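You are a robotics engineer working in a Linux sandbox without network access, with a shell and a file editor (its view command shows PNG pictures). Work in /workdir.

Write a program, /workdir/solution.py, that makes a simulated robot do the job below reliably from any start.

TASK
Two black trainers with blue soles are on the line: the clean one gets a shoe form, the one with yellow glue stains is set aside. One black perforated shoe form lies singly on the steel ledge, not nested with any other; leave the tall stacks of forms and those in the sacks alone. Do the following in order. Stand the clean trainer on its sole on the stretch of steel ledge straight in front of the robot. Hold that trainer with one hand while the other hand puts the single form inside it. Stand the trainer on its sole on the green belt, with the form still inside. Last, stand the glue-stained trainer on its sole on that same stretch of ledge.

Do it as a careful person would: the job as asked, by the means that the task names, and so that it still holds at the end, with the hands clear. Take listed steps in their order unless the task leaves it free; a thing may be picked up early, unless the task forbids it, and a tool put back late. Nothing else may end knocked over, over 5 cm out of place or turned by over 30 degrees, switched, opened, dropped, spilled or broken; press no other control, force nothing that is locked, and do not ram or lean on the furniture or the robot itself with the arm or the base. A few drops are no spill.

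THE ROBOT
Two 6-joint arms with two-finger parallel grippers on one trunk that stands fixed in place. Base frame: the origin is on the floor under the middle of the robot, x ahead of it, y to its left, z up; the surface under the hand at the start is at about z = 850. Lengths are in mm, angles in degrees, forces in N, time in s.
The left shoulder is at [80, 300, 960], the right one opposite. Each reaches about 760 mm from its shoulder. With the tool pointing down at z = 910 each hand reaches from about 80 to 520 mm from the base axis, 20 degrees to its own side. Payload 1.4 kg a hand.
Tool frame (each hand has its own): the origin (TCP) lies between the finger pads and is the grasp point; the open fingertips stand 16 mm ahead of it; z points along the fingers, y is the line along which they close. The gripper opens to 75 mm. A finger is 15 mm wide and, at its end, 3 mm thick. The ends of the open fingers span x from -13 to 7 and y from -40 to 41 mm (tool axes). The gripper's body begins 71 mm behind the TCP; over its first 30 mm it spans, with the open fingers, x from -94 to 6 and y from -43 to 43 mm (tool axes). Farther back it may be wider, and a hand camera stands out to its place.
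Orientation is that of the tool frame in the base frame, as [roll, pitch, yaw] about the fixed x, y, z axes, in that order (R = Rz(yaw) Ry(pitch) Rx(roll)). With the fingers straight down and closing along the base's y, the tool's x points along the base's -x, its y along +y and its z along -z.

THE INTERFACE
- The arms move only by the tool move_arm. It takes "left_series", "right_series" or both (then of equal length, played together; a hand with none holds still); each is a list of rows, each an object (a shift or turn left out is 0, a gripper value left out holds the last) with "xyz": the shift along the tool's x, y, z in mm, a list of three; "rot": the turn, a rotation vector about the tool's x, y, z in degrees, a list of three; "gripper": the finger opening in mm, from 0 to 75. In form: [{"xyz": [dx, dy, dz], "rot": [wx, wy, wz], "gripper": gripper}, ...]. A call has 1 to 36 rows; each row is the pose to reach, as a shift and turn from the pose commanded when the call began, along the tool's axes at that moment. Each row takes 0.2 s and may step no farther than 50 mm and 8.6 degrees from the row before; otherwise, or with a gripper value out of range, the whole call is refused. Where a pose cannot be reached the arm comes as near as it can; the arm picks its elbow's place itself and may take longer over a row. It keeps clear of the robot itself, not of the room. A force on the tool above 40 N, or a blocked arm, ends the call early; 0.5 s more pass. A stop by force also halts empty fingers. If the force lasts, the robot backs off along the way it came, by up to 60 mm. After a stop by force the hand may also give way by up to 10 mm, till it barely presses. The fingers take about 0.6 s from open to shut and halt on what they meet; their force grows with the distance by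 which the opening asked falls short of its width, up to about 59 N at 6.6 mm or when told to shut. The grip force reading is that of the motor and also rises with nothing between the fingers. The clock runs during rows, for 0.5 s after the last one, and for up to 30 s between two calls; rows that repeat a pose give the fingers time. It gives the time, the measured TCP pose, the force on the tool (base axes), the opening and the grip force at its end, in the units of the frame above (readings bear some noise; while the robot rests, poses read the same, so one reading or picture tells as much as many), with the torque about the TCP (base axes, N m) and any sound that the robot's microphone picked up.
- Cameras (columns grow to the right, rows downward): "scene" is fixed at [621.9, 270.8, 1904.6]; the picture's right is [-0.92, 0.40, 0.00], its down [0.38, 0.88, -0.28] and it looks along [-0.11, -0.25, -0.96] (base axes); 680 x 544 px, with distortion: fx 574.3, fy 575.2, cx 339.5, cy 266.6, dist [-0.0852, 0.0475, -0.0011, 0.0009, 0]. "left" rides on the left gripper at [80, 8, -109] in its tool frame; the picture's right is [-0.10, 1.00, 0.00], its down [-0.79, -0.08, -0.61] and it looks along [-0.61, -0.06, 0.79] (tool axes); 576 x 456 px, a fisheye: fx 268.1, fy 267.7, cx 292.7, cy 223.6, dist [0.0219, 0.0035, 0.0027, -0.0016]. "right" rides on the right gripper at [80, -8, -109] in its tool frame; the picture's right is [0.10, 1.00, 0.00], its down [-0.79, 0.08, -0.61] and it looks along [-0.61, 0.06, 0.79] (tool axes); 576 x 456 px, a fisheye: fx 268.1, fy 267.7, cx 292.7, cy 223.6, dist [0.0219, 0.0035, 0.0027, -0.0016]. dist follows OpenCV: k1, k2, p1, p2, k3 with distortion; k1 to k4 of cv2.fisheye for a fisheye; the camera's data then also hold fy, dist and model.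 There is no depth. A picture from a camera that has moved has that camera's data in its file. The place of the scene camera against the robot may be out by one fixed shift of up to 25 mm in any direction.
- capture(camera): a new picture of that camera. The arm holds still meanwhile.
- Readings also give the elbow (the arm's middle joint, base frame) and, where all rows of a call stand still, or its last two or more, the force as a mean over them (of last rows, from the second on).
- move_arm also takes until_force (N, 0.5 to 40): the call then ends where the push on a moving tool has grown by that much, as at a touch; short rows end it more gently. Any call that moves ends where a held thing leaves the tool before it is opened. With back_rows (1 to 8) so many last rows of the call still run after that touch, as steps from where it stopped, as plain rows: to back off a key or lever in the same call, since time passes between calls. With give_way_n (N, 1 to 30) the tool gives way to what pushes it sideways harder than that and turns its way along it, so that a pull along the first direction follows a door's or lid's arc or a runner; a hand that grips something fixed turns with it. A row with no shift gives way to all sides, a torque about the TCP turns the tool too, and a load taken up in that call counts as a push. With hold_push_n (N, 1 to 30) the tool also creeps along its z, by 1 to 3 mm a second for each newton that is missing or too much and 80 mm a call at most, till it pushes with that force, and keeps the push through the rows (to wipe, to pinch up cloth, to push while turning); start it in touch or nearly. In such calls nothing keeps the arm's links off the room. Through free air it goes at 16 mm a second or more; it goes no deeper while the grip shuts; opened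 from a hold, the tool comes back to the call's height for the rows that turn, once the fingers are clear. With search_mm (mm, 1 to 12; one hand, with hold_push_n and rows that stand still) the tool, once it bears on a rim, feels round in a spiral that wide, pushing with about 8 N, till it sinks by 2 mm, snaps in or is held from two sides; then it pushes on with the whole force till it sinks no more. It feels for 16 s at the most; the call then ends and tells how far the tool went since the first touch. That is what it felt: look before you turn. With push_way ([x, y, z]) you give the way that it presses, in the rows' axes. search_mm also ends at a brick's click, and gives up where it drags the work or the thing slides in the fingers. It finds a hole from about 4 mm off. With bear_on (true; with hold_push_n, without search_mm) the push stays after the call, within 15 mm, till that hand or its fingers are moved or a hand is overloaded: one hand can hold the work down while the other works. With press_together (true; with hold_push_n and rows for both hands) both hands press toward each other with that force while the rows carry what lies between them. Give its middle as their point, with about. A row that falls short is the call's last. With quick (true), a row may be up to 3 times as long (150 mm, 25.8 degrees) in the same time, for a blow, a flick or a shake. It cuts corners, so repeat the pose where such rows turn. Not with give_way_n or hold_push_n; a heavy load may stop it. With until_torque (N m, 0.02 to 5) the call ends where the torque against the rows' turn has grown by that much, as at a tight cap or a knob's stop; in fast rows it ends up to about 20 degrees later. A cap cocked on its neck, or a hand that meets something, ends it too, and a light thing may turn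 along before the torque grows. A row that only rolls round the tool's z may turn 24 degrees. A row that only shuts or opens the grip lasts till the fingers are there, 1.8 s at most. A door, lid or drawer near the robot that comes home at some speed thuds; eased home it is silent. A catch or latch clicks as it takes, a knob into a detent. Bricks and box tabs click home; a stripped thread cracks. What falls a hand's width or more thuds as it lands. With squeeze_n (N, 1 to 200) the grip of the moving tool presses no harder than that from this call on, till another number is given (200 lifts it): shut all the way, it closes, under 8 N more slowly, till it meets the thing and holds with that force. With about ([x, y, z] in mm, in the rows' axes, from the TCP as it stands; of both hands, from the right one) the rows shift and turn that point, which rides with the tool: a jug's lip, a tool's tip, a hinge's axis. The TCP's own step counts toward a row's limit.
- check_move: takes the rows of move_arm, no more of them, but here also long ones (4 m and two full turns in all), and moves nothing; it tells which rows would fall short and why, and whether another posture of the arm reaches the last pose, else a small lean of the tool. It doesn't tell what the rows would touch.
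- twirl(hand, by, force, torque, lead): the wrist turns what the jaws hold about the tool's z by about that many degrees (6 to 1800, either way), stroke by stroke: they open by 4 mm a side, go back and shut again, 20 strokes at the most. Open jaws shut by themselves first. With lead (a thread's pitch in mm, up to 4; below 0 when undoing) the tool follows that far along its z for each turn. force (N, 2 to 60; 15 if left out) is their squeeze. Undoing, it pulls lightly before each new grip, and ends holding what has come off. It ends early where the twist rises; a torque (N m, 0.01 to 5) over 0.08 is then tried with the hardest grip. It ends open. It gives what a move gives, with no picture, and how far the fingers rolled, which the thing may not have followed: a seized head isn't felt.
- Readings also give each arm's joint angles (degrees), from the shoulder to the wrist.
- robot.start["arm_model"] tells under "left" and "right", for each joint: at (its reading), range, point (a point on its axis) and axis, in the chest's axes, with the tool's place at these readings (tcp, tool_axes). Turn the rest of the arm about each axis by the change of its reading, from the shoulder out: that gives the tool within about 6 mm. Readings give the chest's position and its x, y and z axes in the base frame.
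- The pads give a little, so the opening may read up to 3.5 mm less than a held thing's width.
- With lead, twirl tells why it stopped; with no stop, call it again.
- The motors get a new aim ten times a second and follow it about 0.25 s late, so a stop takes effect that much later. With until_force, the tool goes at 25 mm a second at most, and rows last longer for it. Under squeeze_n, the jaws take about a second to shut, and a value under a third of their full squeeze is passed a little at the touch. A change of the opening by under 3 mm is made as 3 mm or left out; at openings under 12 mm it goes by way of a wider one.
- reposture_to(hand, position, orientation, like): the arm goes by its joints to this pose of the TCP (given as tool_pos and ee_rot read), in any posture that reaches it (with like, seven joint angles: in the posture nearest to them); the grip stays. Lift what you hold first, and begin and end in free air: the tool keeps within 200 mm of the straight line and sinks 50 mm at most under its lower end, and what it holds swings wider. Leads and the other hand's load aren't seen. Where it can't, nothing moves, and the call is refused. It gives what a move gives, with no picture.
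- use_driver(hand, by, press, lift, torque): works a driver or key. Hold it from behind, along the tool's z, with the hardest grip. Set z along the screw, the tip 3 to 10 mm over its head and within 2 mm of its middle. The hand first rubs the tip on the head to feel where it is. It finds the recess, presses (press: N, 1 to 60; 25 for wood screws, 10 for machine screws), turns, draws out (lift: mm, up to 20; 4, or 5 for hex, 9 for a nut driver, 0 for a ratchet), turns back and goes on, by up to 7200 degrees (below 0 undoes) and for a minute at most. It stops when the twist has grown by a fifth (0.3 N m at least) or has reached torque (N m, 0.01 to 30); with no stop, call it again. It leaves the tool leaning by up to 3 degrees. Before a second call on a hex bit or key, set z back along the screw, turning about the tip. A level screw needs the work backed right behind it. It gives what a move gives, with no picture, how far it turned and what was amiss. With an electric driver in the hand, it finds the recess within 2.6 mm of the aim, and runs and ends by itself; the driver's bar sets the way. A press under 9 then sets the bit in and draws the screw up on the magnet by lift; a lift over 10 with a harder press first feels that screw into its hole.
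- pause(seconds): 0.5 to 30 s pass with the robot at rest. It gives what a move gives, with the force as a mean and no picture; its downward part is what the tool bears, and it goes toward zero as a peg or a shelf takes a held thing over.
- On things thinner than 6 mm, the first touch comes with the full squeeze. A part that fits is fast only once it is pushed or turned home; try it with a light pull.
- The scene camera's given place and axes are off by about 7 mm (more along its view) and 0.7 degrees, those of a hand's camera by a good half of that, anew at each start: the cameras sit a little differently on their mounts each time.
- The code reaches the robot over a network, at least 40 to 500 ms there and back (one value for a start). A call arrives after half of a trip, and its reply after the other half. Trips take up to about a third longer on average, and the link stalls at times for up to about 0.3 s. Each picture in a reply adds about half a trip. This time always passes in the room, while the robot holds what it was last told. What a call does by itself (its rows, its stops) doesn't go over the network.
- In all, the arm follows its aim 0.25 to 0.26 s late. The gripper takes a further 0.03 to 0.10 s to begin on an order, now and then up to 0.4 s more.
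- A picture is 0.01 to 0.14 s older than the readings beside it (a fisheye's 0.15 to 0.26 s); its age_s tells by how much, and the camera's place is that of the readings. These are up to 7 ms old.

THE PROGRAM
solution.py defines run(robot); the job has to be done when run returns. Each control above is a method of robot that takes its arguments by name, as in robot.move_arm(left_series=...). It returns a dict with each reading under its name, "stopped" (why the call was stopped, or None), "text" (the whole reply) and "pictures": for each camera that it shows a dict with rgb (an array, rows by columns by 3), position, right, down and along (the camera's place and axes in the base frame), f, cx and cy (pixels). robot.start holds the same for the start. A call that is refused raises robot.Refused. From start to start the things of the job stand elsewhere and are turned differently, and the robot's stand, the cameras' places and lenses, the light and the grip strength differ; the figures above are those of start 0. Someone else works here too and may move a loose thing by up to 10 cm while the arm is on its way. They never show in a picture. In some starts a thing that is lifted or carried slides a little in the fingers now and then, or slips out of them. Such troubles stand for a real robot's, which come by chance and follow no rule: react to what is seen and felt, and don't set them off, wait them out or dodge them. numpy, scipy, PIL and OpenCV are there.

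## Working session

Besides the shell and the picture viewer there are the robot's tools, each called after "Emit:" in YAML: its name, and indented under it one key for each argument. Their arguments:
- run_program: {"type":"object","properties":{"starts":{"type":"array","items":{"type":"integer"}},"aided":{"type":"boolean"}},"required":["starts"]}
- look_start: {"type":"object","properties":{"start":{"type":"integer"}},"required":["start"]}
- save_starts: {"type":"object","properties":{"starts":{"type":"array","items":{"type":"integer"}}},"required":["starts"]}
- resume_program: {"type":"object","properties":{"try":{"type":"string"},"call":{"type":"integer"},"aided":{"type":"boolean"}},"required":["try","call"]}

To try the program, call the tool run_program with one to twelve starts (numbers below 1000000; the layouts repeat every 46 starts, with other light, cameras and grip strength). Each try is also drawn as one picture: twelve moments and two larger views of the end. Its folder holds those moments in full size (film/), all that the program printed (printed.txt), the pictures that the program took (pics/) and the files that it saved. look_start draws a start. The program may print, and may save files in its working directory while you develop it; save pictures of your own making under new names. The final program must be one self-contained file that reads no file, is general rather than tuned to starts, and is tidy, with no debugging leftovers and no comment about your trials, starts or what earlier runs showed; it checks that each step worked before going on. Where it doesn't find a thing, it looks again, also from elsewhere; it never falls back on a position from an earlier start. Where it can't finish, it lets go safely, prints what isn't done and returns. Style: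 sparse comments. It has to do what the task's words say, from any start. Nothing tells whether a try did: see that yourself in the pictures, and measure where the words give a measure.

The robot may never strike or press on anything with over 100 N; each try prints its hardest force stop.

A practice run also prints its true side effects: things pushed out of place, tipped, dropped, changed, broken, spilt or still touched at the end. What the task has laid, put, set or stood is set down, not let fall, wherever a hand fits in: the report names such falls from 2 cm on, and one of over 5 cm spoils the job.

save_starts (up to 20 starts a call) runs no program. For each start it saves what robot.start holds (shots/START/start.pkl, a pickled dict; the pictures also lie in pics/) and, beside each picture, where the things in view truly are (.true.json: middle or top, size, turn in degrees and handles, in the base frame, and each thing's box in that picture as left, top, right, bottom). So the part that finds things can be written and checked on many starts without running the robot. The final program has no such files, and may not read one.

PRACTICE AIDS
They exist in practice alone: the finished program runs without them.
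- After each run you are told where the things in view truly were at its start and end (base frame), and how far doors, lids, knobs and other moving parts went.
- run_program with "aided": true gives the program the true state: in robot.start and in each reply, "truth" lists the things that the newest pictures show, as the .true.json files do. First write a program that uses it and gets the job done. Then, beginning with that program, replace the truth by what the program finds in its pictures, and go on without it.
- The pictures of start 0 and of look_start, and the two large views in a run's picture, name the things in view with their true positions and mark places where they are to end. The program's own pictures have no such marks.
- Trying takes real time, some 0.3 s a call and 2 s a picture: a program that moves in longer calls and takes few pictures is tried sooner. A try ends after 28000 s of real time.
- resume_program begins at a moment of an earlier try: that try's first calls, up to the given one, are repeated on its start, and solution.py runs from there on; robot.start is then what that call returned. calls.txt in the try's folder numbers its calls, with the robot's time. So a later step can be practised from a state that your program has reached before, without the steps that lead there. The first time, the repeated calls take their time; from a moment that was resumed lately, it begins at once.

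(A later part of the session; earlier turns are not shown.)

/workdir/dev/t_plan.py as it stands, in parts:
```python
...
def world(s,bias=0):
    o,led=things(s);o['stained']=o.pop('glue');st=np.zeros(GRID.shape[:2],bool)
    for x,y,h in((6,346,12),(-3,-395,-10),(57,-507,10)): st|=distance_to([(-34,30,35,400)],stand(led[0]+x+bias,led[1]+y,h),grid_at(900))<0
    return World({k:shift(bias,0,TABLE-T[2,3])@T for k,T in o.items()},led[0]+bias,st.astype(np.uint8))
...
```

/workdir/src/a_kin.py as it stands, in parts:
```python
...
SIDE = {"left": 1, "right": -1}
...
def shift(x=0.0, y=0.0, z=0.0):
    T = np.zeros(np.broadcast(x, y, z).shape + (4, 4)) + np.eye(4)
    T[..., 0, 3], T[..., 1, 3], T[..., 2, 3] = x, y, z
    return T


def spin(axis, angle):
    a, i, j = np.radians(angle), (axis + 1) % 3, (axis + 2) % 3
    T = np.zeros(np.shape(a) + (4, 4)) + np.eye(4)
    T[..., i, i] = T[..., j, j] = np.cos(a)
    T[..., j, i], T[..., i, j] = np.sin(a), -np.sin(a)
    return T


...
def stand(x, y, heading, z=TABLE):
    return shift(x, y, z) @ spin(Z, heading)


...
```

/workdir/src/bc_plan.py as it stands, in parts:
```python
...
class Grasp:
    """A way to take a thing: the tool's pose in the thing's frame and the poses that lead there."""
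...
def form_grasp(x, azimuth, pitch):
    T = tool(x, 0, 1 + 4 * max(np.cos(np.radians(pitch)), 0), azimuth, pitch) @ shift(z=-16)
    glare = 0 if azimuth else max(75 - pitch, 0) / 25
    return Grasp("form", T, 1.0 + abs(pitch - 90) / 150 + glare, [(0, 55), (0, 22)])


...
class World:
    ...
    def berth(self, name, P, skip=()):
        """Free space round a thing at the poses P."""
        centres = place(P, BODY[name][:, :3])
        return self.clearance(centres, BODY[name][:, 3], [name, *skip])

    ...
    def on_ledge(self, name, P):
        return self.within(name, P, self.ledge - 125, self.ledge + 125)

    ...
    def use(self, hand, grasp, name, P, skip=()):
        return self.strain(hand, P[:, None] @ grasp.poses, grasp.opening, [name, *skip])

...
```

```bash
cd /workdir; cat > /tmp/m.py <<'E'
import sys;sys.argv=['x','[]']
exec(open('/workdir/dev/t_plan.py').read())
def fg(az,p,lean):
    g=form_grasp(-10+(25*max(np.cos(np.radians(p)),0) if az==0 else 0),az,p)
    T=shift(z=34*abs(np.sin(np.radians(lean))))@spin(X,lean)@g.T
    return Grasp('form',T,1,[(0,55),(0,22)])
for s in 33,13,14:
    w=world(s)
    x,y,h=np.meshgrid(np.arange(w.ledge-80,w.ledge+95,10),np.arange(w.right,w.left,20),np.arange(0,360,10));P=stand(x,y,h).reshape(-1,4,4)
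    P=P[(w.on_ledge('form',P)>-5)&(w.berth('form',P,['clean','stained'])>25)]
    ok=np.zeros(len(P),bool);o=[]
    for name,G in (('now',[fg(a,p,0) for a in (0,180) for p in (52,65,80,95,110)]),('fine',[fg(a,p,0) for a in (0,180) for p in (47,58,72,88,102,120,130)]),
      *[(f'lean{l}',[fg(a,p,k*l) for a in (0,180) for p in (52,65,80,95,110) for k in (1,-1)]) for l in (8,15,25)]):
        for hand,g in product(SIDE,G):
            ok[~ok]=w.use(hand,g,'form',P[~ok],['clean','stained'])<6
        o.append('%s %.3f (far half %.3f)'%(name,ok.mean(),ok[P[:,0,3]>w.ledge+20].mean()))
    print(s,w.ledge,*o)
E
python /tmp/m.py; for r in 25 37 39; do echo == $r; dev/lg 022_start$r | grep -v -E "SNAP|SETBACK found|OVERVIEW|did not|inhand|tongue#" > /tmp/$r.txt; done; sed -n '/MOVE clean/,$p' /tmp/25.txt | head -14 | cut -c1-160;  echo; sed -n '/MOVE stained/,$p' /tmp/37.txt | head -14 | cut -c1-160; echo; grep -v -E "look#|letgo" /tmp/39.txt | sed -n '/MOVE clean/,$p' | head -24 | cut -c1-160
```

```text
33 480.0 now 0.955 (far half 0.872) fine 0.974 (far half 0.924) lean8 0.997 (far half 0.991) lean15 1.000 (far half 1.000) lean25 1.000 (far half 1.000)
13 430.0 now 0.999 (far half 0.997) fine 1.000 (far half 1.000) lean8 1.000 (far half 1.000) lean15 1.000 (far half 1.000) lean25 1.000 (far half 1.000)
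14 430.0 now 0.993 (far half 0.980) fine 0.995 (far half 0.984) lean8 1.000 (far half 0.999) lean15 1.000 (far half 1.000) lean25 1.000 (far half 1.000)
== 25
== 37
== 39
 71 49 MOVE clean left tab78/4 433,-160,-90 5.8
 86 54 TRUE c.ngue -19.7 | c.dial 0
 86 54 look#9 clean 0.73 [2.2 3.2 -1.2 -7.9 -14.2 4.8 1.3] tcp [-124.4 -53.9 123.5] lead [-1 3 -8]
 90 58 look#10 clean 0.71 [2.6 3 -0.9 -8.3 0.1 0.8 -0.2] tcp [-128.6 -29.4 114.4] lead [3 0 -3]
 94 62 look#11 clean 0.63 [2.7 2.7 -0.5 -8.8 -0.1 -0.7 -0.2] tcp [-125.2 -6.8 104.6] lead [3 -0 -6]
 96 64 taken l lead [0 0 -12] F [-4 2 1] gap 12.2
 106 68 followed l lead [-6 -10 1] F [2 -2 -0] gap 10.1
 106 69 TRUE clean 521 -131 919 h-86 t63 z840 | c.ngue -12.7
 110 74 letgo l lead [-3 -9 -4] F [1 0 3] gap 9.9
 121 80 TRUE clean 473 -146 893 h83 t96 z835
 140 91 world form 539,-320,72 | clean 432,-160,-90 | stained 836,-218,-4
 164 103 world form 539,-320,72 | clean 432,-160,-90 | stained 836,-218,-4
 189 115 world form 539,-320,72 | clean 432,-160,-90 | stained 836,-218,-4
 214 127 world form 539,-320,72 | clean 432,-160,-90 | stained 836,-218,-4

 396 250 MOVE stained right tab78/4 462,60,-75 7.0
 414 255 TRUE s.ngue -21.4 | s.dial 0
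 414 255 look#48 stained 0.54 [1.6 -6.8 0.1 17.9 21.2 -5.7 -1.3] tcp [-152.5 -87.6 144.2] lead [3 -2 -3]
 417 256 STOPPED stopped in row 6 (right hand): the arm was blocked; the commanded pose is now the measured one
 418 257 SETBACK the right arm stopped: stopped in row 6 (right hand): the arm was blocked; the commanded pose is now the measured one
 418 257 taken r lead [4 -0 28] F [2 2 -2] gap 39.8
 418 257 letgo r lead [4 -0 28] F [2 2 -2] gap 39.8
 420 258 STOPPED stopped in row 1 (right hand): the arm was blocked; the commanded pose is now the measured one
 420 259 SETBACK the right arm stopped: stopped in row 1 (right hand): the arm was blocked; the commanded pose is now the measured one
 420 259 letgo r lead [-4 -2 -24] F [0 0 3] gap 39.8
 437 266 TRUE stained 793 -92 903 h-67 t0 z848
 437 266 world clean 779,263,30 | stained 797,-94,-68
 437 266 MOVE stained right tab78/4 462,60,-75 8.3
 454 271 TRUE s.ngue -19.6

 143 97 MOVE clean right tab-78/4 437,-45,135 7.5
 156 101 TRUE s.dial 0 | s.ngue -21.4
 158 104 TRUE c.dial 0
 161 108 TRUE s.ease -0
 163 110 taken r lead [1 -2 -12] F [1 0 2] gap 11.5
 169 113 followed r lead [-3 2 13] F [5 2 -2] gap 10.0
 169 114 TRUE clean 503 -5 920 h121 t47 z846 | form in 29 142 23 h-94 t0 z850 | c.ngue -16.2
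 183 124 TRUE clean 544 18 905 h123 t0 z850 | form 366 -53 869 h-94 t0 z850
 183 124 world form 370,-53,-93 | clean 550,18,124 | stained 807,-166,172
 183 124 MOVE clean right dial-140/25 557,-75,-165 4.3
 196 128 SETBACK the clean is not where it was
 196 128 taken r lead [1 2 -4] F [-2 -4 -1] gap 42.9
 201 130 world form 370,-53,-93 | clean 550,18,124 | stained 807,-166,172
 201 130 MOVE clean left dial-150/25 517,45,120 4.7
 223 143 TRUE clean 546 17 906 h123 t2 z847 | c.ngue -24.7
 227 148 TRUE clean 544 17 905 h123 t0 z850
 229 150 taken l lead [-8 5 -16] F [3 -1 1] gap 24.1
 231 151 followed l lead [-3 4 -0] F [4 -3 -1] gap 24.1
 231 152 TRUE clean 513 41 905 h122 t0 z850 | c.dial 3 | c.ngue -20.7
 244 162 TRUE clean 508 47 905 h122 t0 z850
 244 162 world form 370,-53,-93 | clean 513,47,122 | stained 807,-166,172
 244 162 MOVE clean left wall180/53 437,-75,135 2.7
 268 176 taken l lead [2 -0 3] F [-3 2 -1] gap 4.8
 272 179 followed l lead [2 -4 6] F [1 0 -1] gap 4.8
```

```bash
cd /workdir; wc -l src/*.py dev/hooks.py; ls runs | tail -30
```

```text
  236 src/a_kin.py
  295 src/b_vis.py
  133 src/bb_find.py
  270 src/bc_plan.py
  151 src/c_arm.py
  310 src/d_job.py
  234 dev/hooks.py
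 1629 total
017_start37
017_start45
017_start53
017_start62
018_start1
018_start17
018_start42
019_start42
020_start17
020_start20
020_start23
020_start30
021_start0
021_start14
021_start17
021_start2
021_start25
021_start7
022_start0
022_start11
022_start13
022_start17
022_start2
022_start25
022_start28
022_start33
022_start37
022_start39
022_start43
022_start7
```

```bash
cd /workdir; cat src/d_job.py
```

```text
# ---------------------------------------------------------------- the job

class Cell:
    def __init__(self, robot):
        self.robot, self.reading = robot, robot.start
        self.arms = {hand: Arm(self, hand) for hand in SIDE}
        self.world, self.scene_error, self.swings = None, np.zeros(6), cycle([20, 32, 10])
        self.set_aside, self.moves = False, 0

    def scene(self):
        cam = Camera(self.robot.capture(camera="scene")["pictures"]["scene"])
        cam.T = cam.moved(self.scene_error)
        return cam

    def find(self, cams, known, names):
        """Looks for the named things with one camera after the other."""
        found, trainers = {}, []
        for cam in cams:
            for score, T in find_trainers(cam, [known[k] for k in known if k != "form"]):
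                if score > 0.75 and len(trainers) < 2 and all(apart(T, other)[0] > 85 for other, _ in trainers):
                    trainers.append((T, yellow_share(cam, T)))
            if "form" in names and "form" not in found:
                found.update(("form", T) for score, T in find_forms(cam, [T for T, _ in trainers])[:1] if score > 1.32)
            if len(trainers) == 2:
                def fit(order):
                    moved = sum(apart(known[k], T)[0] for k, (T, _) in zip(MESH, order) if k in known)
                    return 100 * (order[1][1] - order[0][1]) - moved / 200
                found.update((k, T) for k, (T, _) in zip(MESH, max(trainers, trainers[::-1], key=fit)))
            if len(found) == len(names):
                return found
        raise Setback("did not find: " + ", ".join(k for k in names if k not in found))

    def overview(self):
        """Pictures of the workplace from the scene camera and from both raised hands, each time a little aside."""
        swing = next(self.swings)
        for arm in self.arms.values():
            arm.sweep([[-swing * SIDE[arm.hand], -30, 88, 82, 0, 0]])
            arm.grip(75)
        hands = [arm.camera(calibrate=True) for arm in self.arms.values()]
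        for arm in self.arms.values():
            arm.sweep([HOME], NARROW)
        return [self.scene(), *hands]

    def survey(self):
        for arm in self.arms.values():
            if arm.hand in self.robot.start["pictures"]:
                arm.calibrate(self.robot.start["pictures"][arm.hand])
            arm.grip(NARROW)
            q = arm.joints()
            arm.jump(forward(arm.hand, q + [0, -12, 8, 0, 0, 0])[0])
            arm.sweep([[q[0], -35, 110, 62, 0, 0]])
        for _ in range(3):
            scene, *hands = cams = self.overview()
            if all(arm.mount_share for arm in self.arms.values()):
                break
        things, self.scene_error, hands = align(scene, hands, self.find(cams, {}, MESH))
        ledge = find_ledge(scene)
        self.world = World(things, ledge, find_stacks([scene, *hands], ledge))

    def home(self):
        for arm in self.arms.values():
            if np.abs(arm.joints() - HOME).max() > 2:
                arm.goto(forward(arm.hand, HOME)[0])

    def review(self):
        """Takes the arms out of the way and sees where everything is now."""
        self.home()
        known = self.world.things
        try:
            things = self.find([self.scene()], known, list(known))
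        except Setback:
            things = self.find(self.overview(), known, list(known))
        self.world.update(things)

    def look(self, arm, name, first=False):
        """Finds the thing anew with the hand's camera, and with it the error of the arm's readings."""
        cam, S = arm.camera(calibrate=first and arm.gap() > 74), self.world.things[name]
        if arm.held is not None:
            self.in_hand(arm, cam)
            hide(cam, place(inv(arm.held @ arm.mount), FORM.points[::5]), 5)
        model = lambda x: inv(cam.moved([*x[:3], 0, 0, x[3]])) @ shift(x[4], x[5]) @ S @ spin(Z, x[6])
        view, x = (cam, MESH[name], model), np.r_[np.zeros(4) if first else arm.error, 0, 0, 0]
        sigma, radius = np.array([3, 3, 3, 6, 12, 12, 2.5]) * (1 if first else 0.5), 48 if first else 24
        starts = [x, slide(view, x, sigma, radius)[0], slide(view, x, sigma * [4, 4, 4, 1, 1, 1, 1], radius)[0]]
        x, (share,) = max((refine([view], start, sigma, centre=x) for start in starts), key=lambda fit: fit[1][0])
        self.seen = cam, model(x), share, x
        if first and (share < 0.4 or np.hypot(x[4], x[5]) > 26) or share < 0.25:
            raise Setback(f"the {name} is not where it was")
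        if first or share > (0.65 if name == "form" else 0.4):
            arm.error = x[:4]
            self.world.things[name] = shift(x[4], x[5]) @ S @ spin(Z, x[6])

    def in_hand(self, arm, cam):
        """Sees how the form sits in the fingers."""
        sigma = [2, 6, 4, 6, 1.5, 5]
        view = cam, FORM, lambda x: inv(arm.held @ arm.mount) @ nudge(x)
        starts = np.zeros(6), slide(view, np.zeros(6), sigma, 30)[0]
        x, (share,) = max((refine([view], x, sigma, centre=np.zeros(6)) for x in starts), key=lambda fit: fit[1][0])
        self.in_hand_seen = share, x
        if share > 0.85 or share > 0.7 and (np.abs(x) > 9).any():
            arm.held = inv(nudge(x)) @ arm.held
        distance, angle = apart(arm.held, arm.working[1].T)
        if distance > 22 or angle > 18:
            raise Setback("the form has slid in the fingers")

    def take(self, arm, name, grasp):
        things = self.world.things
        self.world.tried[name].append((arm.hand, grasp))
        arm.goto(things[name] @ grasp.poses[0], grasp.opening)
        self.look(arm, name, first=True)
        arm.working = name, grasp
        for _ in range(2):
            arm.reach(arm.corrected(things[name] @ grasp.poses[1]), tolerance=3)
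            self.look(arm, name)
            if apart(arm.corrected(things[name] @ grasp.poses[1]), arm.at())[0] < 6:
                break
        for _ in range(2):
            T = arm.corrected(things[name] @ grasp.T)
            if grasp.kind == "form":
                arm.reach(shift(z=-2) @ T, 8, axes=(1, 1, 0), tries=2, most=7)
            else:
                arm.reach(T, 8)
            self.look(arm, name)
            if apart(arm.corrected(things[name] @ grasp.T), arm.at())[0] < 4.5 + (grasp.kind == "form"):
                break
        arm.grip(0, grasp.squeeze)
        arm.grip(0, grasp.squeeze)
        self.check_hold(arm)

    def check_hold(self, arm):
        if not arm.holds():
            raise Setback(f"the {arm.hand} hand has no hold on the {arm.working[0]}")

    def let_go(self, arm):
        _, grasp = arm.working
        arm.held = None
        arm.grip(grasp.opening)
        S = arm.here() @ inv(grasp.T)
        arm.reach(S @ grasp.poses[1], 10, 6, 2)
        arm.reach(S @ grasp.poses[0], 16, tries=1)
        arm.working = None

    def move(self, name, hand, grasp, goal):
        """Carries or drags a thing to the goal, lets go of it and looks where it stands."""
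        arm, world = self.arms[hand], self.world
        self.take(arm, name, grasp)
        start, taken = world.things[name], arm.here()
        G = inv(start) @ taken
        path = world.way(hand, name, G, start, goal, (grasp.lift * grasp.carries, grasp.lift))
        if not path:
            raise Setback(f"no free way for the {name}")
        self.set_aside = self.set_aside and name != "clean"
        try:
            if grasp.carries:
                arm.reach(shift(z=grasp.lift) @ taken, 12, 7, axes=(0, 0, 1))
                self.check_hold(arm)
            arm.follow(path)
            self.check_hold(arm)
            arm.reach(path[-1], tolerance=5, tries=2)
        finally:
            P = arm.here() @ inv(G)
            world.things[name] = stand(*P[:2, 3], heading(P))
            if arm.holds():
                arm.reach(shift(z=-2) @ world.things[name] @ G, 8, 3, axes=(0, 0, 1), most=6)
        self.moves += 1
        self.let_go(arm)
        self.review()

    def put_in(self, hand, fill, hold):
        arm, things = self.arms[hand], self.world.things
        self.take(arm.other(), "clean", hold)
        self.take(arm, "form", fill)
        taken = arm.here()
        arm.held = inv(things["form"]) @ taken
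        try:
            arm.reach(shift(z=40) @ arm.at(), 12, tries=1)
            self.check_hold(arm)
            self.in_hand(arm, arm.camera())
            arm.grip(0)
            arm.goto(things["clean"] @ ABOVE @ arm.held, skip=["form"])
            self.insert(arm)
        except Setback:
            if arm.holds():
                self.put_back(arm, taken)
            raise
        self.release_form(arm)

    def insert(self, arm):
        self.look(arm, "clean", first=True)
        if not any(self.slip_under(arm, lower) for lower in (0, 4, -3)):
            raise Setback("could not lift the tongue")
        self.check_hold(arm.other())

    def put_back(self, arm, taken):
        arm.line(shift(z=max(TABLE + 190 - arm.at()[2, 3], 10)) @ arm.aim)
        arm.goto(shift(z=45) @ taken, skip=["form"])
        arm.grip(0, 15)
        arm.held = None
        arm.reach(taken, 8, 3, most=6)

    def form_to(self, arm, step, tries=1, most=5):
        arm.reach(arm.corrected(self.world.things["clean"] @ step @ arm.held), 8, 2.5, tries, most=most)

    def tongue(self, arm):
        """The tongue's angle, -90 if it is out of sight. While it is low, it also shows where the trainer is."""
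        cam, things = arm.camera(), self.world.things
        if arm.held is not None:
            self.check_hold(arm)
            self.in_hand(arm, cam)
        cam.T = cam.moved([*arm.error[:3], 0, 0, arm.error[3]])
        angle, x, y = self.tongue_seen = find_tongue(cam, things["clean"]) or (-90, 0, 0)
        if -35 < angle < 25:
            things["clean"] = things["clean"] @ shift(x, y)
        return angle

    def slip_under(self, arm, lower):
        """One try to lead the form under the tongue. Backs out and returns False if the tongue goes down."""
        self.form_to(arm, DOWN[0], 2)
        self.look(arm, "clean")
        self.form_to(arm, DOWN[1], 3)
        self.look(arm, "clean")
        self.tongue(arm)
        self.form_to(arm, shift(z=-lower) @ DOWN[2], 3)
        way_out = [nose(-30, 90, 45)]
        try:
            if self.tongue(arm) > -38:
                for step in LIFT:
                    self.form_to(arm, shift(z=-lower) @ step, most=2)
                angle = self.tongue(arm)
                if 5 < angle < 37:
                    self.form_to(arm, shift(4, 0, min(42 - angle, 14)) @ LIFT[-1], most=2)
                    angle = self.tongue(arm)
                for step in UNDER if angle > 28 else ():
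                    way_out.append(step)
                    self.form_to(arm, step, 1 + (len(way_out) > len(UNDER)))
                    if self.tongue(arm) < 20:
                        break
                    if len(way_out) > len(UNDER):
                        way_out = []
        finally:
            for step in way_out[::-1] if arm.holds() else ():
                self.form_to(arm, step, most=0)
        return not way_out

    def release_form(self, arm):
        things = self.world.things
        arm.grip(75)
        arm.held = None
        del things["form"]
        arm.line(attainable(arm.hand, things["clean"] @ shift(-22, 0, 40) @ inv(things["clean"]) @ arm.aim))
        arm.working = None
        angle = self.tongue(arm)
        arm.grip(NARROW)
        self.let_go(arm.other())
        self.review()

    def recover(self):
        for arm in sorted(self.arms.values(), key=lambda arm: not arm.working or arm.working[0] != "form"):
            if arm.working:
                self.let_go(arm)
        if self.world:
            self.review()

    def to_do(self):
        """What is left of the job, in its order."""
        world = self.world
        left = ["stand the clean trainer on the ledge and put the form in", "stand the clean trainer on the belt",
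                "stand the stained trainer on the ledge"]
        if not world or "form" in world.things:
            return left
        if world.on_belt("clean", world.things["clean"]) < 3:
            return left[1:]
        return left[2:] if not self.set_aside or world.on_ledge("stained", world.things["stained"]) < 0 else []

    def step(self):
        left = len(self.to_do())
        if not self.world:
            self.survey()
        elif left == 3:
            name, plan = self.world.staging(1.5 + 0.7 * max(self.moves - 2, 0))
            self.move(name, *plan) if name else self.put_in(*plan)
        elif left == 2:
            self.move("clean", *self.world.to_belt())
        else:
            self.move("stained", *self.world.to_ledge())
            self.set_aside = True

    def work(self):
        shaken, setbacks = False, 0
        for _ in range(32):
            try:
                if shaken:
                    self.recover()
                shaken = False
                if not self.to_do() or setbacks > 11:
                    break
                self.step()
            except (Setback, ValueError, self.robot.Refused) as trouble:
                print("Setback:", trouble)
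                shaken, setbacks = True, setbacks + 1
                if setbacks > 13:
                    break
        for words in self.to_do():
            print("Not done:", words)


def run(robot):
    Cell(robot).work()
```

```bash
cd /workdir; cat src/bc_plan.py
```

```text
# ---------------------------------------------------------------- planning

TRAINER_BLOCKS = [(-124, -120, 10, 112), (-96, -92, 32, 98), (-82, 40, 46, 86), (40, 86, 46, 68)]
BLOCKS = {"clean": TRAINER_BLOCKS, "stained": TRAINER_BLOCKS, "form": [(-36, 30, 34, 40)]}
TRAINER_BALLS = np.array([(x, 0, 45, 46) for x in (-86, -43, 0, 43, 86)], float)
BODY = {"clean": TRAINER_BALLS, "stained": TRAINER_BALLS,
        "form": np.array([(-42, 0, 16, 32), (-8, 0, 12, 35), (30, 0, 8, 33)], float)}
SHELF = [(-380, 380, 110, 50)], stand(25, 0, 90)


class Grasp:
    """A way to take a thing: the tool's pose in the thing's frame and the poses that lead there."""

    def __init__(self, kind, T, cost, approach, spare=0):
        self.kind, self.T, self.cost = kind, T, cost
        self.opening, self.squeeze, self.gaps, self.lift = {
            "wall": (34, 200, (2, 14), 30), "form": (75, 25, (58, 71), 22),
            "tab": (40, 200, (7, 21), 8), "dial": (42, 25, (17, 28), 6)}[kind]
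        self.carries = kind in ("wall", "form")
        self.poses = np.array([shift(*-back * T[:2, 2], up) @ T for back, up in approach] + [T @ shift(z=-spare)])


def wall_grasp(y, azimuth, pitch):
    return Grasp("wall", tool(-46 if azimuth else -52, y, 63, azimuth, pitch), 1.0, [(35, 56), (0, 38)])


def tab_grasp(azimuth, pitch):
    askew = abs(azimuth) > 40
    T = tool(-125, 0, 105 if askew else 102, azimuth, pitch) @ shift(z=-7)
    return Grasp("tab", T, 1.0 + abs(azimuth) / 60 + 2 * askew, [(60, 18), (22, 8)])


def dial_grasp(azimuth, pitch, spare=0):
    T = tool(48.8, 0, 83, azimuth, pitch) @ shift(z=-np.interp(pitch, [10, 25], [8, 2]))
    return Grasp("dial", T, 1.6 + abs(wrap(azimuth - 180)) / 200 + spare / 2, [(60, 28), (16 + spare, 18)], spare)


def form_grasp(x, azimuth, pitch):
    T = tool(x, 0, 1 + 4 * max(np.cos(np.radians(pitch)), 0), azimuth, pitch) @ shift(z=-16)
    glare = 0 if azimuth else max(75 - pitch, 0) / 25
    return Grasp("form", T, 1.0 + abs(pitch - 90) / 150 + glare, [(0, 55), (0, 22)])


def nose(x, z, slope):
    """The form's pose in the trainer's frame, by the place of its tip and its slope."""
    return shift(x, 0, z) @ spin(Y, slope) @ shift(-62.5)


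WALLS = ([wall_grasp(y, 0, pitch) for y in (-37, 37) for pitch in (45, 55, 68, 82, 98)]
         + [wall_grasp(y, 180, pitch) for y in (-37, 37) for pitch in (53, 65, 80)])
TABS = [tab_grasp(azimuth, pitch) for pitch in (22, 10) for azimuth in (-15, 0, 15)]
FAR_TABS = [tab_grasp(azimuth, 4) for azimuth in (-90, -78, 78, 90)]
DIALS = [dial_grasp(azimuth, *how) for how in ((16,), (11,), (25,), (11, 8)) for azimuth in range(80, 281, 10)]
FORM_GRASPS = [form_grasp(-10, azimuth, pitch) for azimuth in (0, 180) for pitch in (52, 65, 80, 95, 110)]
GRASPS = dict.fromkeys(MESH, WALLS + TABS + FAR_TABS + DIALS) | {"form": FORM_GRASPS}
RELAYS = dict.fromkeys(MESH, WALLS + TABS[:3] + DIALS[1:21:3]) | {"form": FORM_GRASPS}  # grasps to plan later moves with
HOLDS = [Grasp("tab", tool(-133, 0, 101, 0, pitch), 0, [(45, 14), (22, 6)]) for pitch in (10, 17, 24)]
FILLS = [form_grasp(-20, 180, pitch) for pitch in (91, 98, 106, 114)]
# The form's tip goes down behind the tongue, lifts it, and goes on under it.
ABOVE = nose(10, 125, 40)
DOWN = np.array([nose(-40, 105, 48), nose(-41, 53, 51), nose(-34, 36, 52)])
LIFT = np.array([nose(-21, 34, 49), nose(-18, 50, 39), nose(-12, 71, 29), nose(-3, 86, 24), nose(3, 92, 23)])
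UNDER = np.array([nose(10, 80, 23), nose(17, 61, 27), nose(27, 44, 32), nose(36, 27, 39)])


def load(name, G):
    return np.c_[place(inv(G), BODY[name][:, :3]), BODY[name][:, 3]]


def move_cost(grasp, A, B):
    """The cost of taking a thing from the poses A to the poses B."""
    x, y = np.moveaxis((B @ grasp.T)[..., :2, 3] - (A @ grasp.T)[..., :2, 3], -1, 0)
    distance, turn = np.hypot(x, y), wrap(heading(B) - heading(A))
    if grasp.carries:
        return distance / 2000 + np.abs(turn) / 600
    cost = np.where((distance < 360) & (np.abs(turn) < 100), distance / 400 + np.abs(turn) / 120, np.inf)
    if grasp.kind == "dial":
        # The dial would open if the trailing trainer turned farther to the left than the hand.
        bearing, fade = np.radians(wrap(np.degrees(np.arctan2(y, x)) - heading(A))), np.exp(-distance / 122)
        by_itself = np.degrees(bearing - 2 * np.arctan(np.tan(bearing / 2) * fade)) - 28 * (1 - fade)
        cost += np.maximum(by_itself - turn, 0) ** 2 / 150
    return cost


def toll(slack, room):
    return np.where((slack > 0.3) & (room > 3), 2 * np.exp(-np.abs(slack) / 7) + 6 * np.exp(-np.abs(room) / 8), np.inf)


class World:
    """Where the things, the ledge and the stacks are, and which moves they leave open."""

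    def __init__(self, things, ledge, stacks):
        self.things, self.ledge = things, ledge
        self.to_stacks = cv2.distanceTransform(1 - stacks, cv2.DIST_L2, 5) * CELL - CELL / 2
        y, taken = GRID[0, :, 1], np.r_[1, stacks.any(0)[1:-1], 1] > 0
        ends = zip(y[taken], y[taken][1:])
        self.right, self.left = min(((a, b) for a, b in ends if b - a > 350), key=lambda end: abs(sum(end)))
        self.tried = {name: [] for name in things}  # hands and grasps that have left it where it is
        self.last_seen = dict(things)

    def update(self, things):
        for name, T in things.items():
            if (apart(self.last_seen[name], T) > np.array([30, 15])).any():
                self.tried[name] = []
        self.things, self.last_seen = things, dict(things)

    def doubt(self, name, hand, grasp):
        return sum(0.5 + (other is grasp) for side, other in self.tried[name] if side == hand and other.kind == grasp.kind)

    def clearance(self, points, radii, skip):
        """Free space round balls. That to the stacks, which are known least, counts for less."""
        i, j = np.moveaxis(np.clip(np.round((points[..., :2] - GRID[0, 0]) / CELL).astype(int), 0,
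                                   np.array(GRID.shape[:2]) - 1), -1, 0)
        nearest = distance_to(*SHELF, points)
        for name, T in self.things.items():
            if name not in skip:
                nearest = np.minimum(nearest, distance_to(BLOCKS[name], T, points))
        return np.minimum(nearest - radii, 0.55 * (self.to_stacks[i, j] - radii)).min(-1)

    def room(self, arm_balls, skip=()):
        """Free space round an arm. Above the table, which is known best, less of it is asked for."""
        centres, radii = arm_balls
        above = (centres[..., 2] - TABLE - radii)[..., -ARM_BALLS:]
        return np.minimum(self.clearance(centres, radii, skip), 2 * above.min(-1) + 18)

    def berth(self, name, P, skip=()):
        """Free space round a thing at the poses P."""
        centres = place(P, BODY[name][:, :3])
        return self.clearance(centres, BODY[name][:, 3], [name, *skip])

    def within(self, name, P, near, far):
        """How far a thing keeps inside these bounds in x, and between the stacks."""
        x, y, _ = np.moveaxis(place(P, BODY[name][:, :3]), -1, 0)
        return (np.minimum.reduce([x - near, far - x, y - self.right, self.left - y]) - BODY[name][:, 3]).min(-1)

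    def on_ledge(self, name, P):
        return self.within(name, P, self.ledge - 125, self.ledge + 125)

    def on_belt(self, name, P):
        return self.within(name, P, self.ledge + 140, self.ledge + 680)

    def placements(self, name, skip=()):
        x = np.arange(self.ledge - 80, self.ledge + 90 if name == "form" else 790, 20)
        P = stand(*np.meshgrid(x, np.arange(self.right, self.left, 30), np.arange(0, 360, 15))).reshape(-1, 4, 4)
        P = P[self.within(name, P, self.ledge - 130, np.inf) > 22]
        return P[self.berth(name, P, skip) > 25]

    def strain(self, hand, poses, gap, skip):
        """The cost of going through each series of tool poses; infinite where the arm can't."""
        q, slack = inverse(hand, poses)
        slack, room = slack.min(-1), np.zeros(len(poses))
        room[slack > 0] = self.room(balls(hand, q[slack > 0][:, [0, -1]], gap), skip).min(-1)
        return toll(slack, room)

    def use(self, hand, grasp, name, P, skip=()):
        return self.strain(hand, P[:, None] @ grasp.poses, grasp.opening, [name, *skip])

    def way(self, hand, name, G, start, goal, lift):
        """Tool poses that take a thing held at G from start to goal, low over the table, or None."""
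        to_thing = lambda s: stand(*np.moveaxis(s, -1, 0))

        def room(states):
            P = to_thing(states)
            q, slack = inverse(hand, P @ G)
            space = np.minimum(self.room(balls(hand, q, 30), [name]), self.berth(name, P))
            return np.where(slack > 0.1, np.minimum(space, 8 + 2 * slack), -99)

        first, last = (np.array([*T[:2, 3], heading(T), TABLE + up]) for T, up in zip((start, goal), lift))
        turn = wrap(last[2] - first[2])
        for last[2] in first[2] + turn, first[2] + turn - 360 * np.sign(turn):
            q = inverse(hand, to_thing(np.linspace(first, last, 30)) @ G)[0]
            if np.abs(np.diff(q[:, 5])).max() < 90:
                high = TABLE + (75 if lift[0] else lift[1])
                corners = route(first, last, room, [self.ledge - 120, self.right, -720, TABLE + lift[0]],
                                [900, self.left, 720, high], np.array([1, 1, 2.2, 3]), 18)
                return corners and rows_along(corners, lambda s: to_thing(s) @ G, 26 if lift[0] else 13)

    def next_move(self, name, P, value):
        """The first move of the cheapest way to bring a thing to one of the poses P, given what each is worth."""
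        now = self.things[name]
        costs = {(hand, grasp): self.use(hand, grasp, name, P) for hand, grasp in product(SIDE, RELAYS[name])}
        for _ in range(3):
            for (_, grasp), cost in costs.items():
                start, end = np.flatnonzero(cost < np.inf), np.argsort(cost + value)[:1 if grasp.carries else 120:3]
                onward = (move_cost(grasp, P[start, None], P[end]) + (cost + value)[end]).min(1)
                value[start] = np.minimum(value[start], grasp.cost + cost[start] + onward)
        value = np.minimum(value, 20 + np.linalg.norm(P[:, :2, 3] - [self.ledge, 0], axis=1) / 50)
        distance, turn = apart(now, P)
        firsts = [(grasp.cost + self.use(hand, grasp, name, now[None])[0] + self.doubt(name, hand, grasp), hand, grasp)
                  for hand, grasp in product(SIDE, GRASPS[name])]
        options = []
        for first, hand, grasp in sorted(firsts, key=lambda option: option[0])[:16]:
            if first < np.inf:
                total = np.where((distance > 15) | (turn > 12), first + move_cost(grasp, now, P) + value, np.inf)
                total[total < np.inf] += self.use(hand, grasp, name, P[total < np.inf])
                options += [(total[i], hand, grasp, P[i]) for i in np.argsort(total)[[0, 1, 6]] if total[i] < np.inf]
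        for total, hand, grasp, goal in sorted(options, key=lambda option: option[0])[:12]:
            if self.way(hand, name, grasp.poses[-1], now, goal, (grasp.lift * grasp.carries, grasp.lift)):
                self.total = total
                return hand, grasp, goal
        raise Setback(f"found no way to move the {name}")

    def setups(self, S, F):
        """For each filling hand and grasp: the cost with the trainer at each S and the form at each F, and the holds."""
        skip = ["clean", "form"]
        for hand, holder in ("left", "right"), ("right", "left"):
            holds = np.array([hold.cost + self.use(holder, hold, "clean", S, skip) for hold in HOLDS])
            holding, radii = balls(holder, inverse(holder, S @ np.array([hold.T for hold in HOLDS])[holds.argmin(0)])[0], 14)
            for fill in FILLS:
                poses = S[:, None] @ np.array([DOWN[0], DOWN[-1], LIFT[-1], UNDER[-1]]) @ fill.T
                filling = holds.min(0) + self.strain(hand, poses, 70, skip) + self.doubt("form", hand, fill)
                filling += toll(99, between(balls(hand, inverse(hand, poses[:, 1])[0], 70), (holding, radii)) + 25)
                taking = self.use(hand, fill, "form", F, skip)
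                cost, open_to = filling[:, None] + taking, taking < np.inf
                taker = balls(hand, inverse(hand, F[open_to] @ fill.T)[0], 75, load("form", fill.T))
                for i in np.flatnonzero(filling < np.inf):
                    room = (distance_to(TRAINER_BLOCKS, S[i], taker[0]) - taker[1]).min(-1)
                    cost[i, open_to] += toll(99, np.minimum(room, between(taker, (holding[i], radii))) - 6)
                yield hand, fill, cost, holds.argmin(0)

    def stations(self, name, skip=()):
        """Places for a trainer on the ledge, and their cost: straight ahead and well inside is best."""
        S = self.placements(name, skip)
        return S[self.on_ledge(name, S) > 15]

    def off_centre(self, name, S):
        y = S[:, 1, 3]
        inside = np.minimum(y - self.right - 40, self.left - y)
        return np.abs(y) / 500 + 3 * np.exp(-np.maximum(inside - 130, 0) / 25) + np.exp(-self.on_ledge(name, S).clip(-9) / 10)

    def staging(self, effort):
        """What is to be moved next before the form can be put in, or the hands' parts if all is ready.
        The effort is what one more move counts for."""
        here, form = self.things["clean"], self.things["form"]
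        S, F = self.stations("clean", ["form"]), self.placements("form", ["clean"])
        F = F[self.on_ledge("form", F) > 18]
        handy = np.minimum.reduce([self.use(hand, grasp, "clean", S, ["form"]) for hand, grasp in product(SIDE, WALLS)])
        S, extra = S[handy < np.inf], handy[handy < np.inf] + effort
        S, extra = np.r_[S, [here]], np.r_[extra, 0 if self.on_ledge("clean", here) > -5 else np.inf]
        extra += self.off_centre("clean", S)
        setups = list(self.setups(S, np.r_[F, [form]]))
        cost = np.minimum.reduce([cost for _, _, cost, _ in setups]) + extra[:, None]
        by_trainer, by_form = cost[:-1, -1], cost[:, :-1].min(0) + effort
        by_form[self.berth("form", F) < 22] = np.inf
        self.info = cost[-1, -1], by_trainer.min(), by_form.min()
        if cost[-1, -1] < min(by_trainer.min(), by_form.min()) + 0.5:
            hand, fill, _, holds = min(setups, key=lambda setup: setup[2][-1, -1])
            return None, (hand, fill, HOLDS[holds[-1]])
        for name, goals, value in sorted([("clean", S[:-1], by_trainer), ("form", F, by_form)], key=lambda way: way[2].min()):
            with suppress(Setback):
                return name, self.toward(name, goals, value)
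        raise Setback("found no way to bring the trainer and the form together")

    def toward(self, name, goals, value):
        if not (value < np.inf).any():
            raise Setback(f"found no place for the {name}")
        P = self.placements(name)
        return self.next_move(name, np.r_[goals, P], np.r_[value - value.min(), np.full(len(P), np.inf)])

    def to_belt(self):
        P = self.placements("clean")
        P = P[self.on_belt("clean", P) > 12]
        crowding = 3 * np.exp(-self.berth("clean", P) / 50)
        return self.toward("clean", P, crowding + 2 * np.exp(-self.on_belt("clean", P) / 40))

    def to_ledge(self):
        S = self.stations("stained")
        return self.toward("stained", S, 2 * self.off_centre("stained", S))
```

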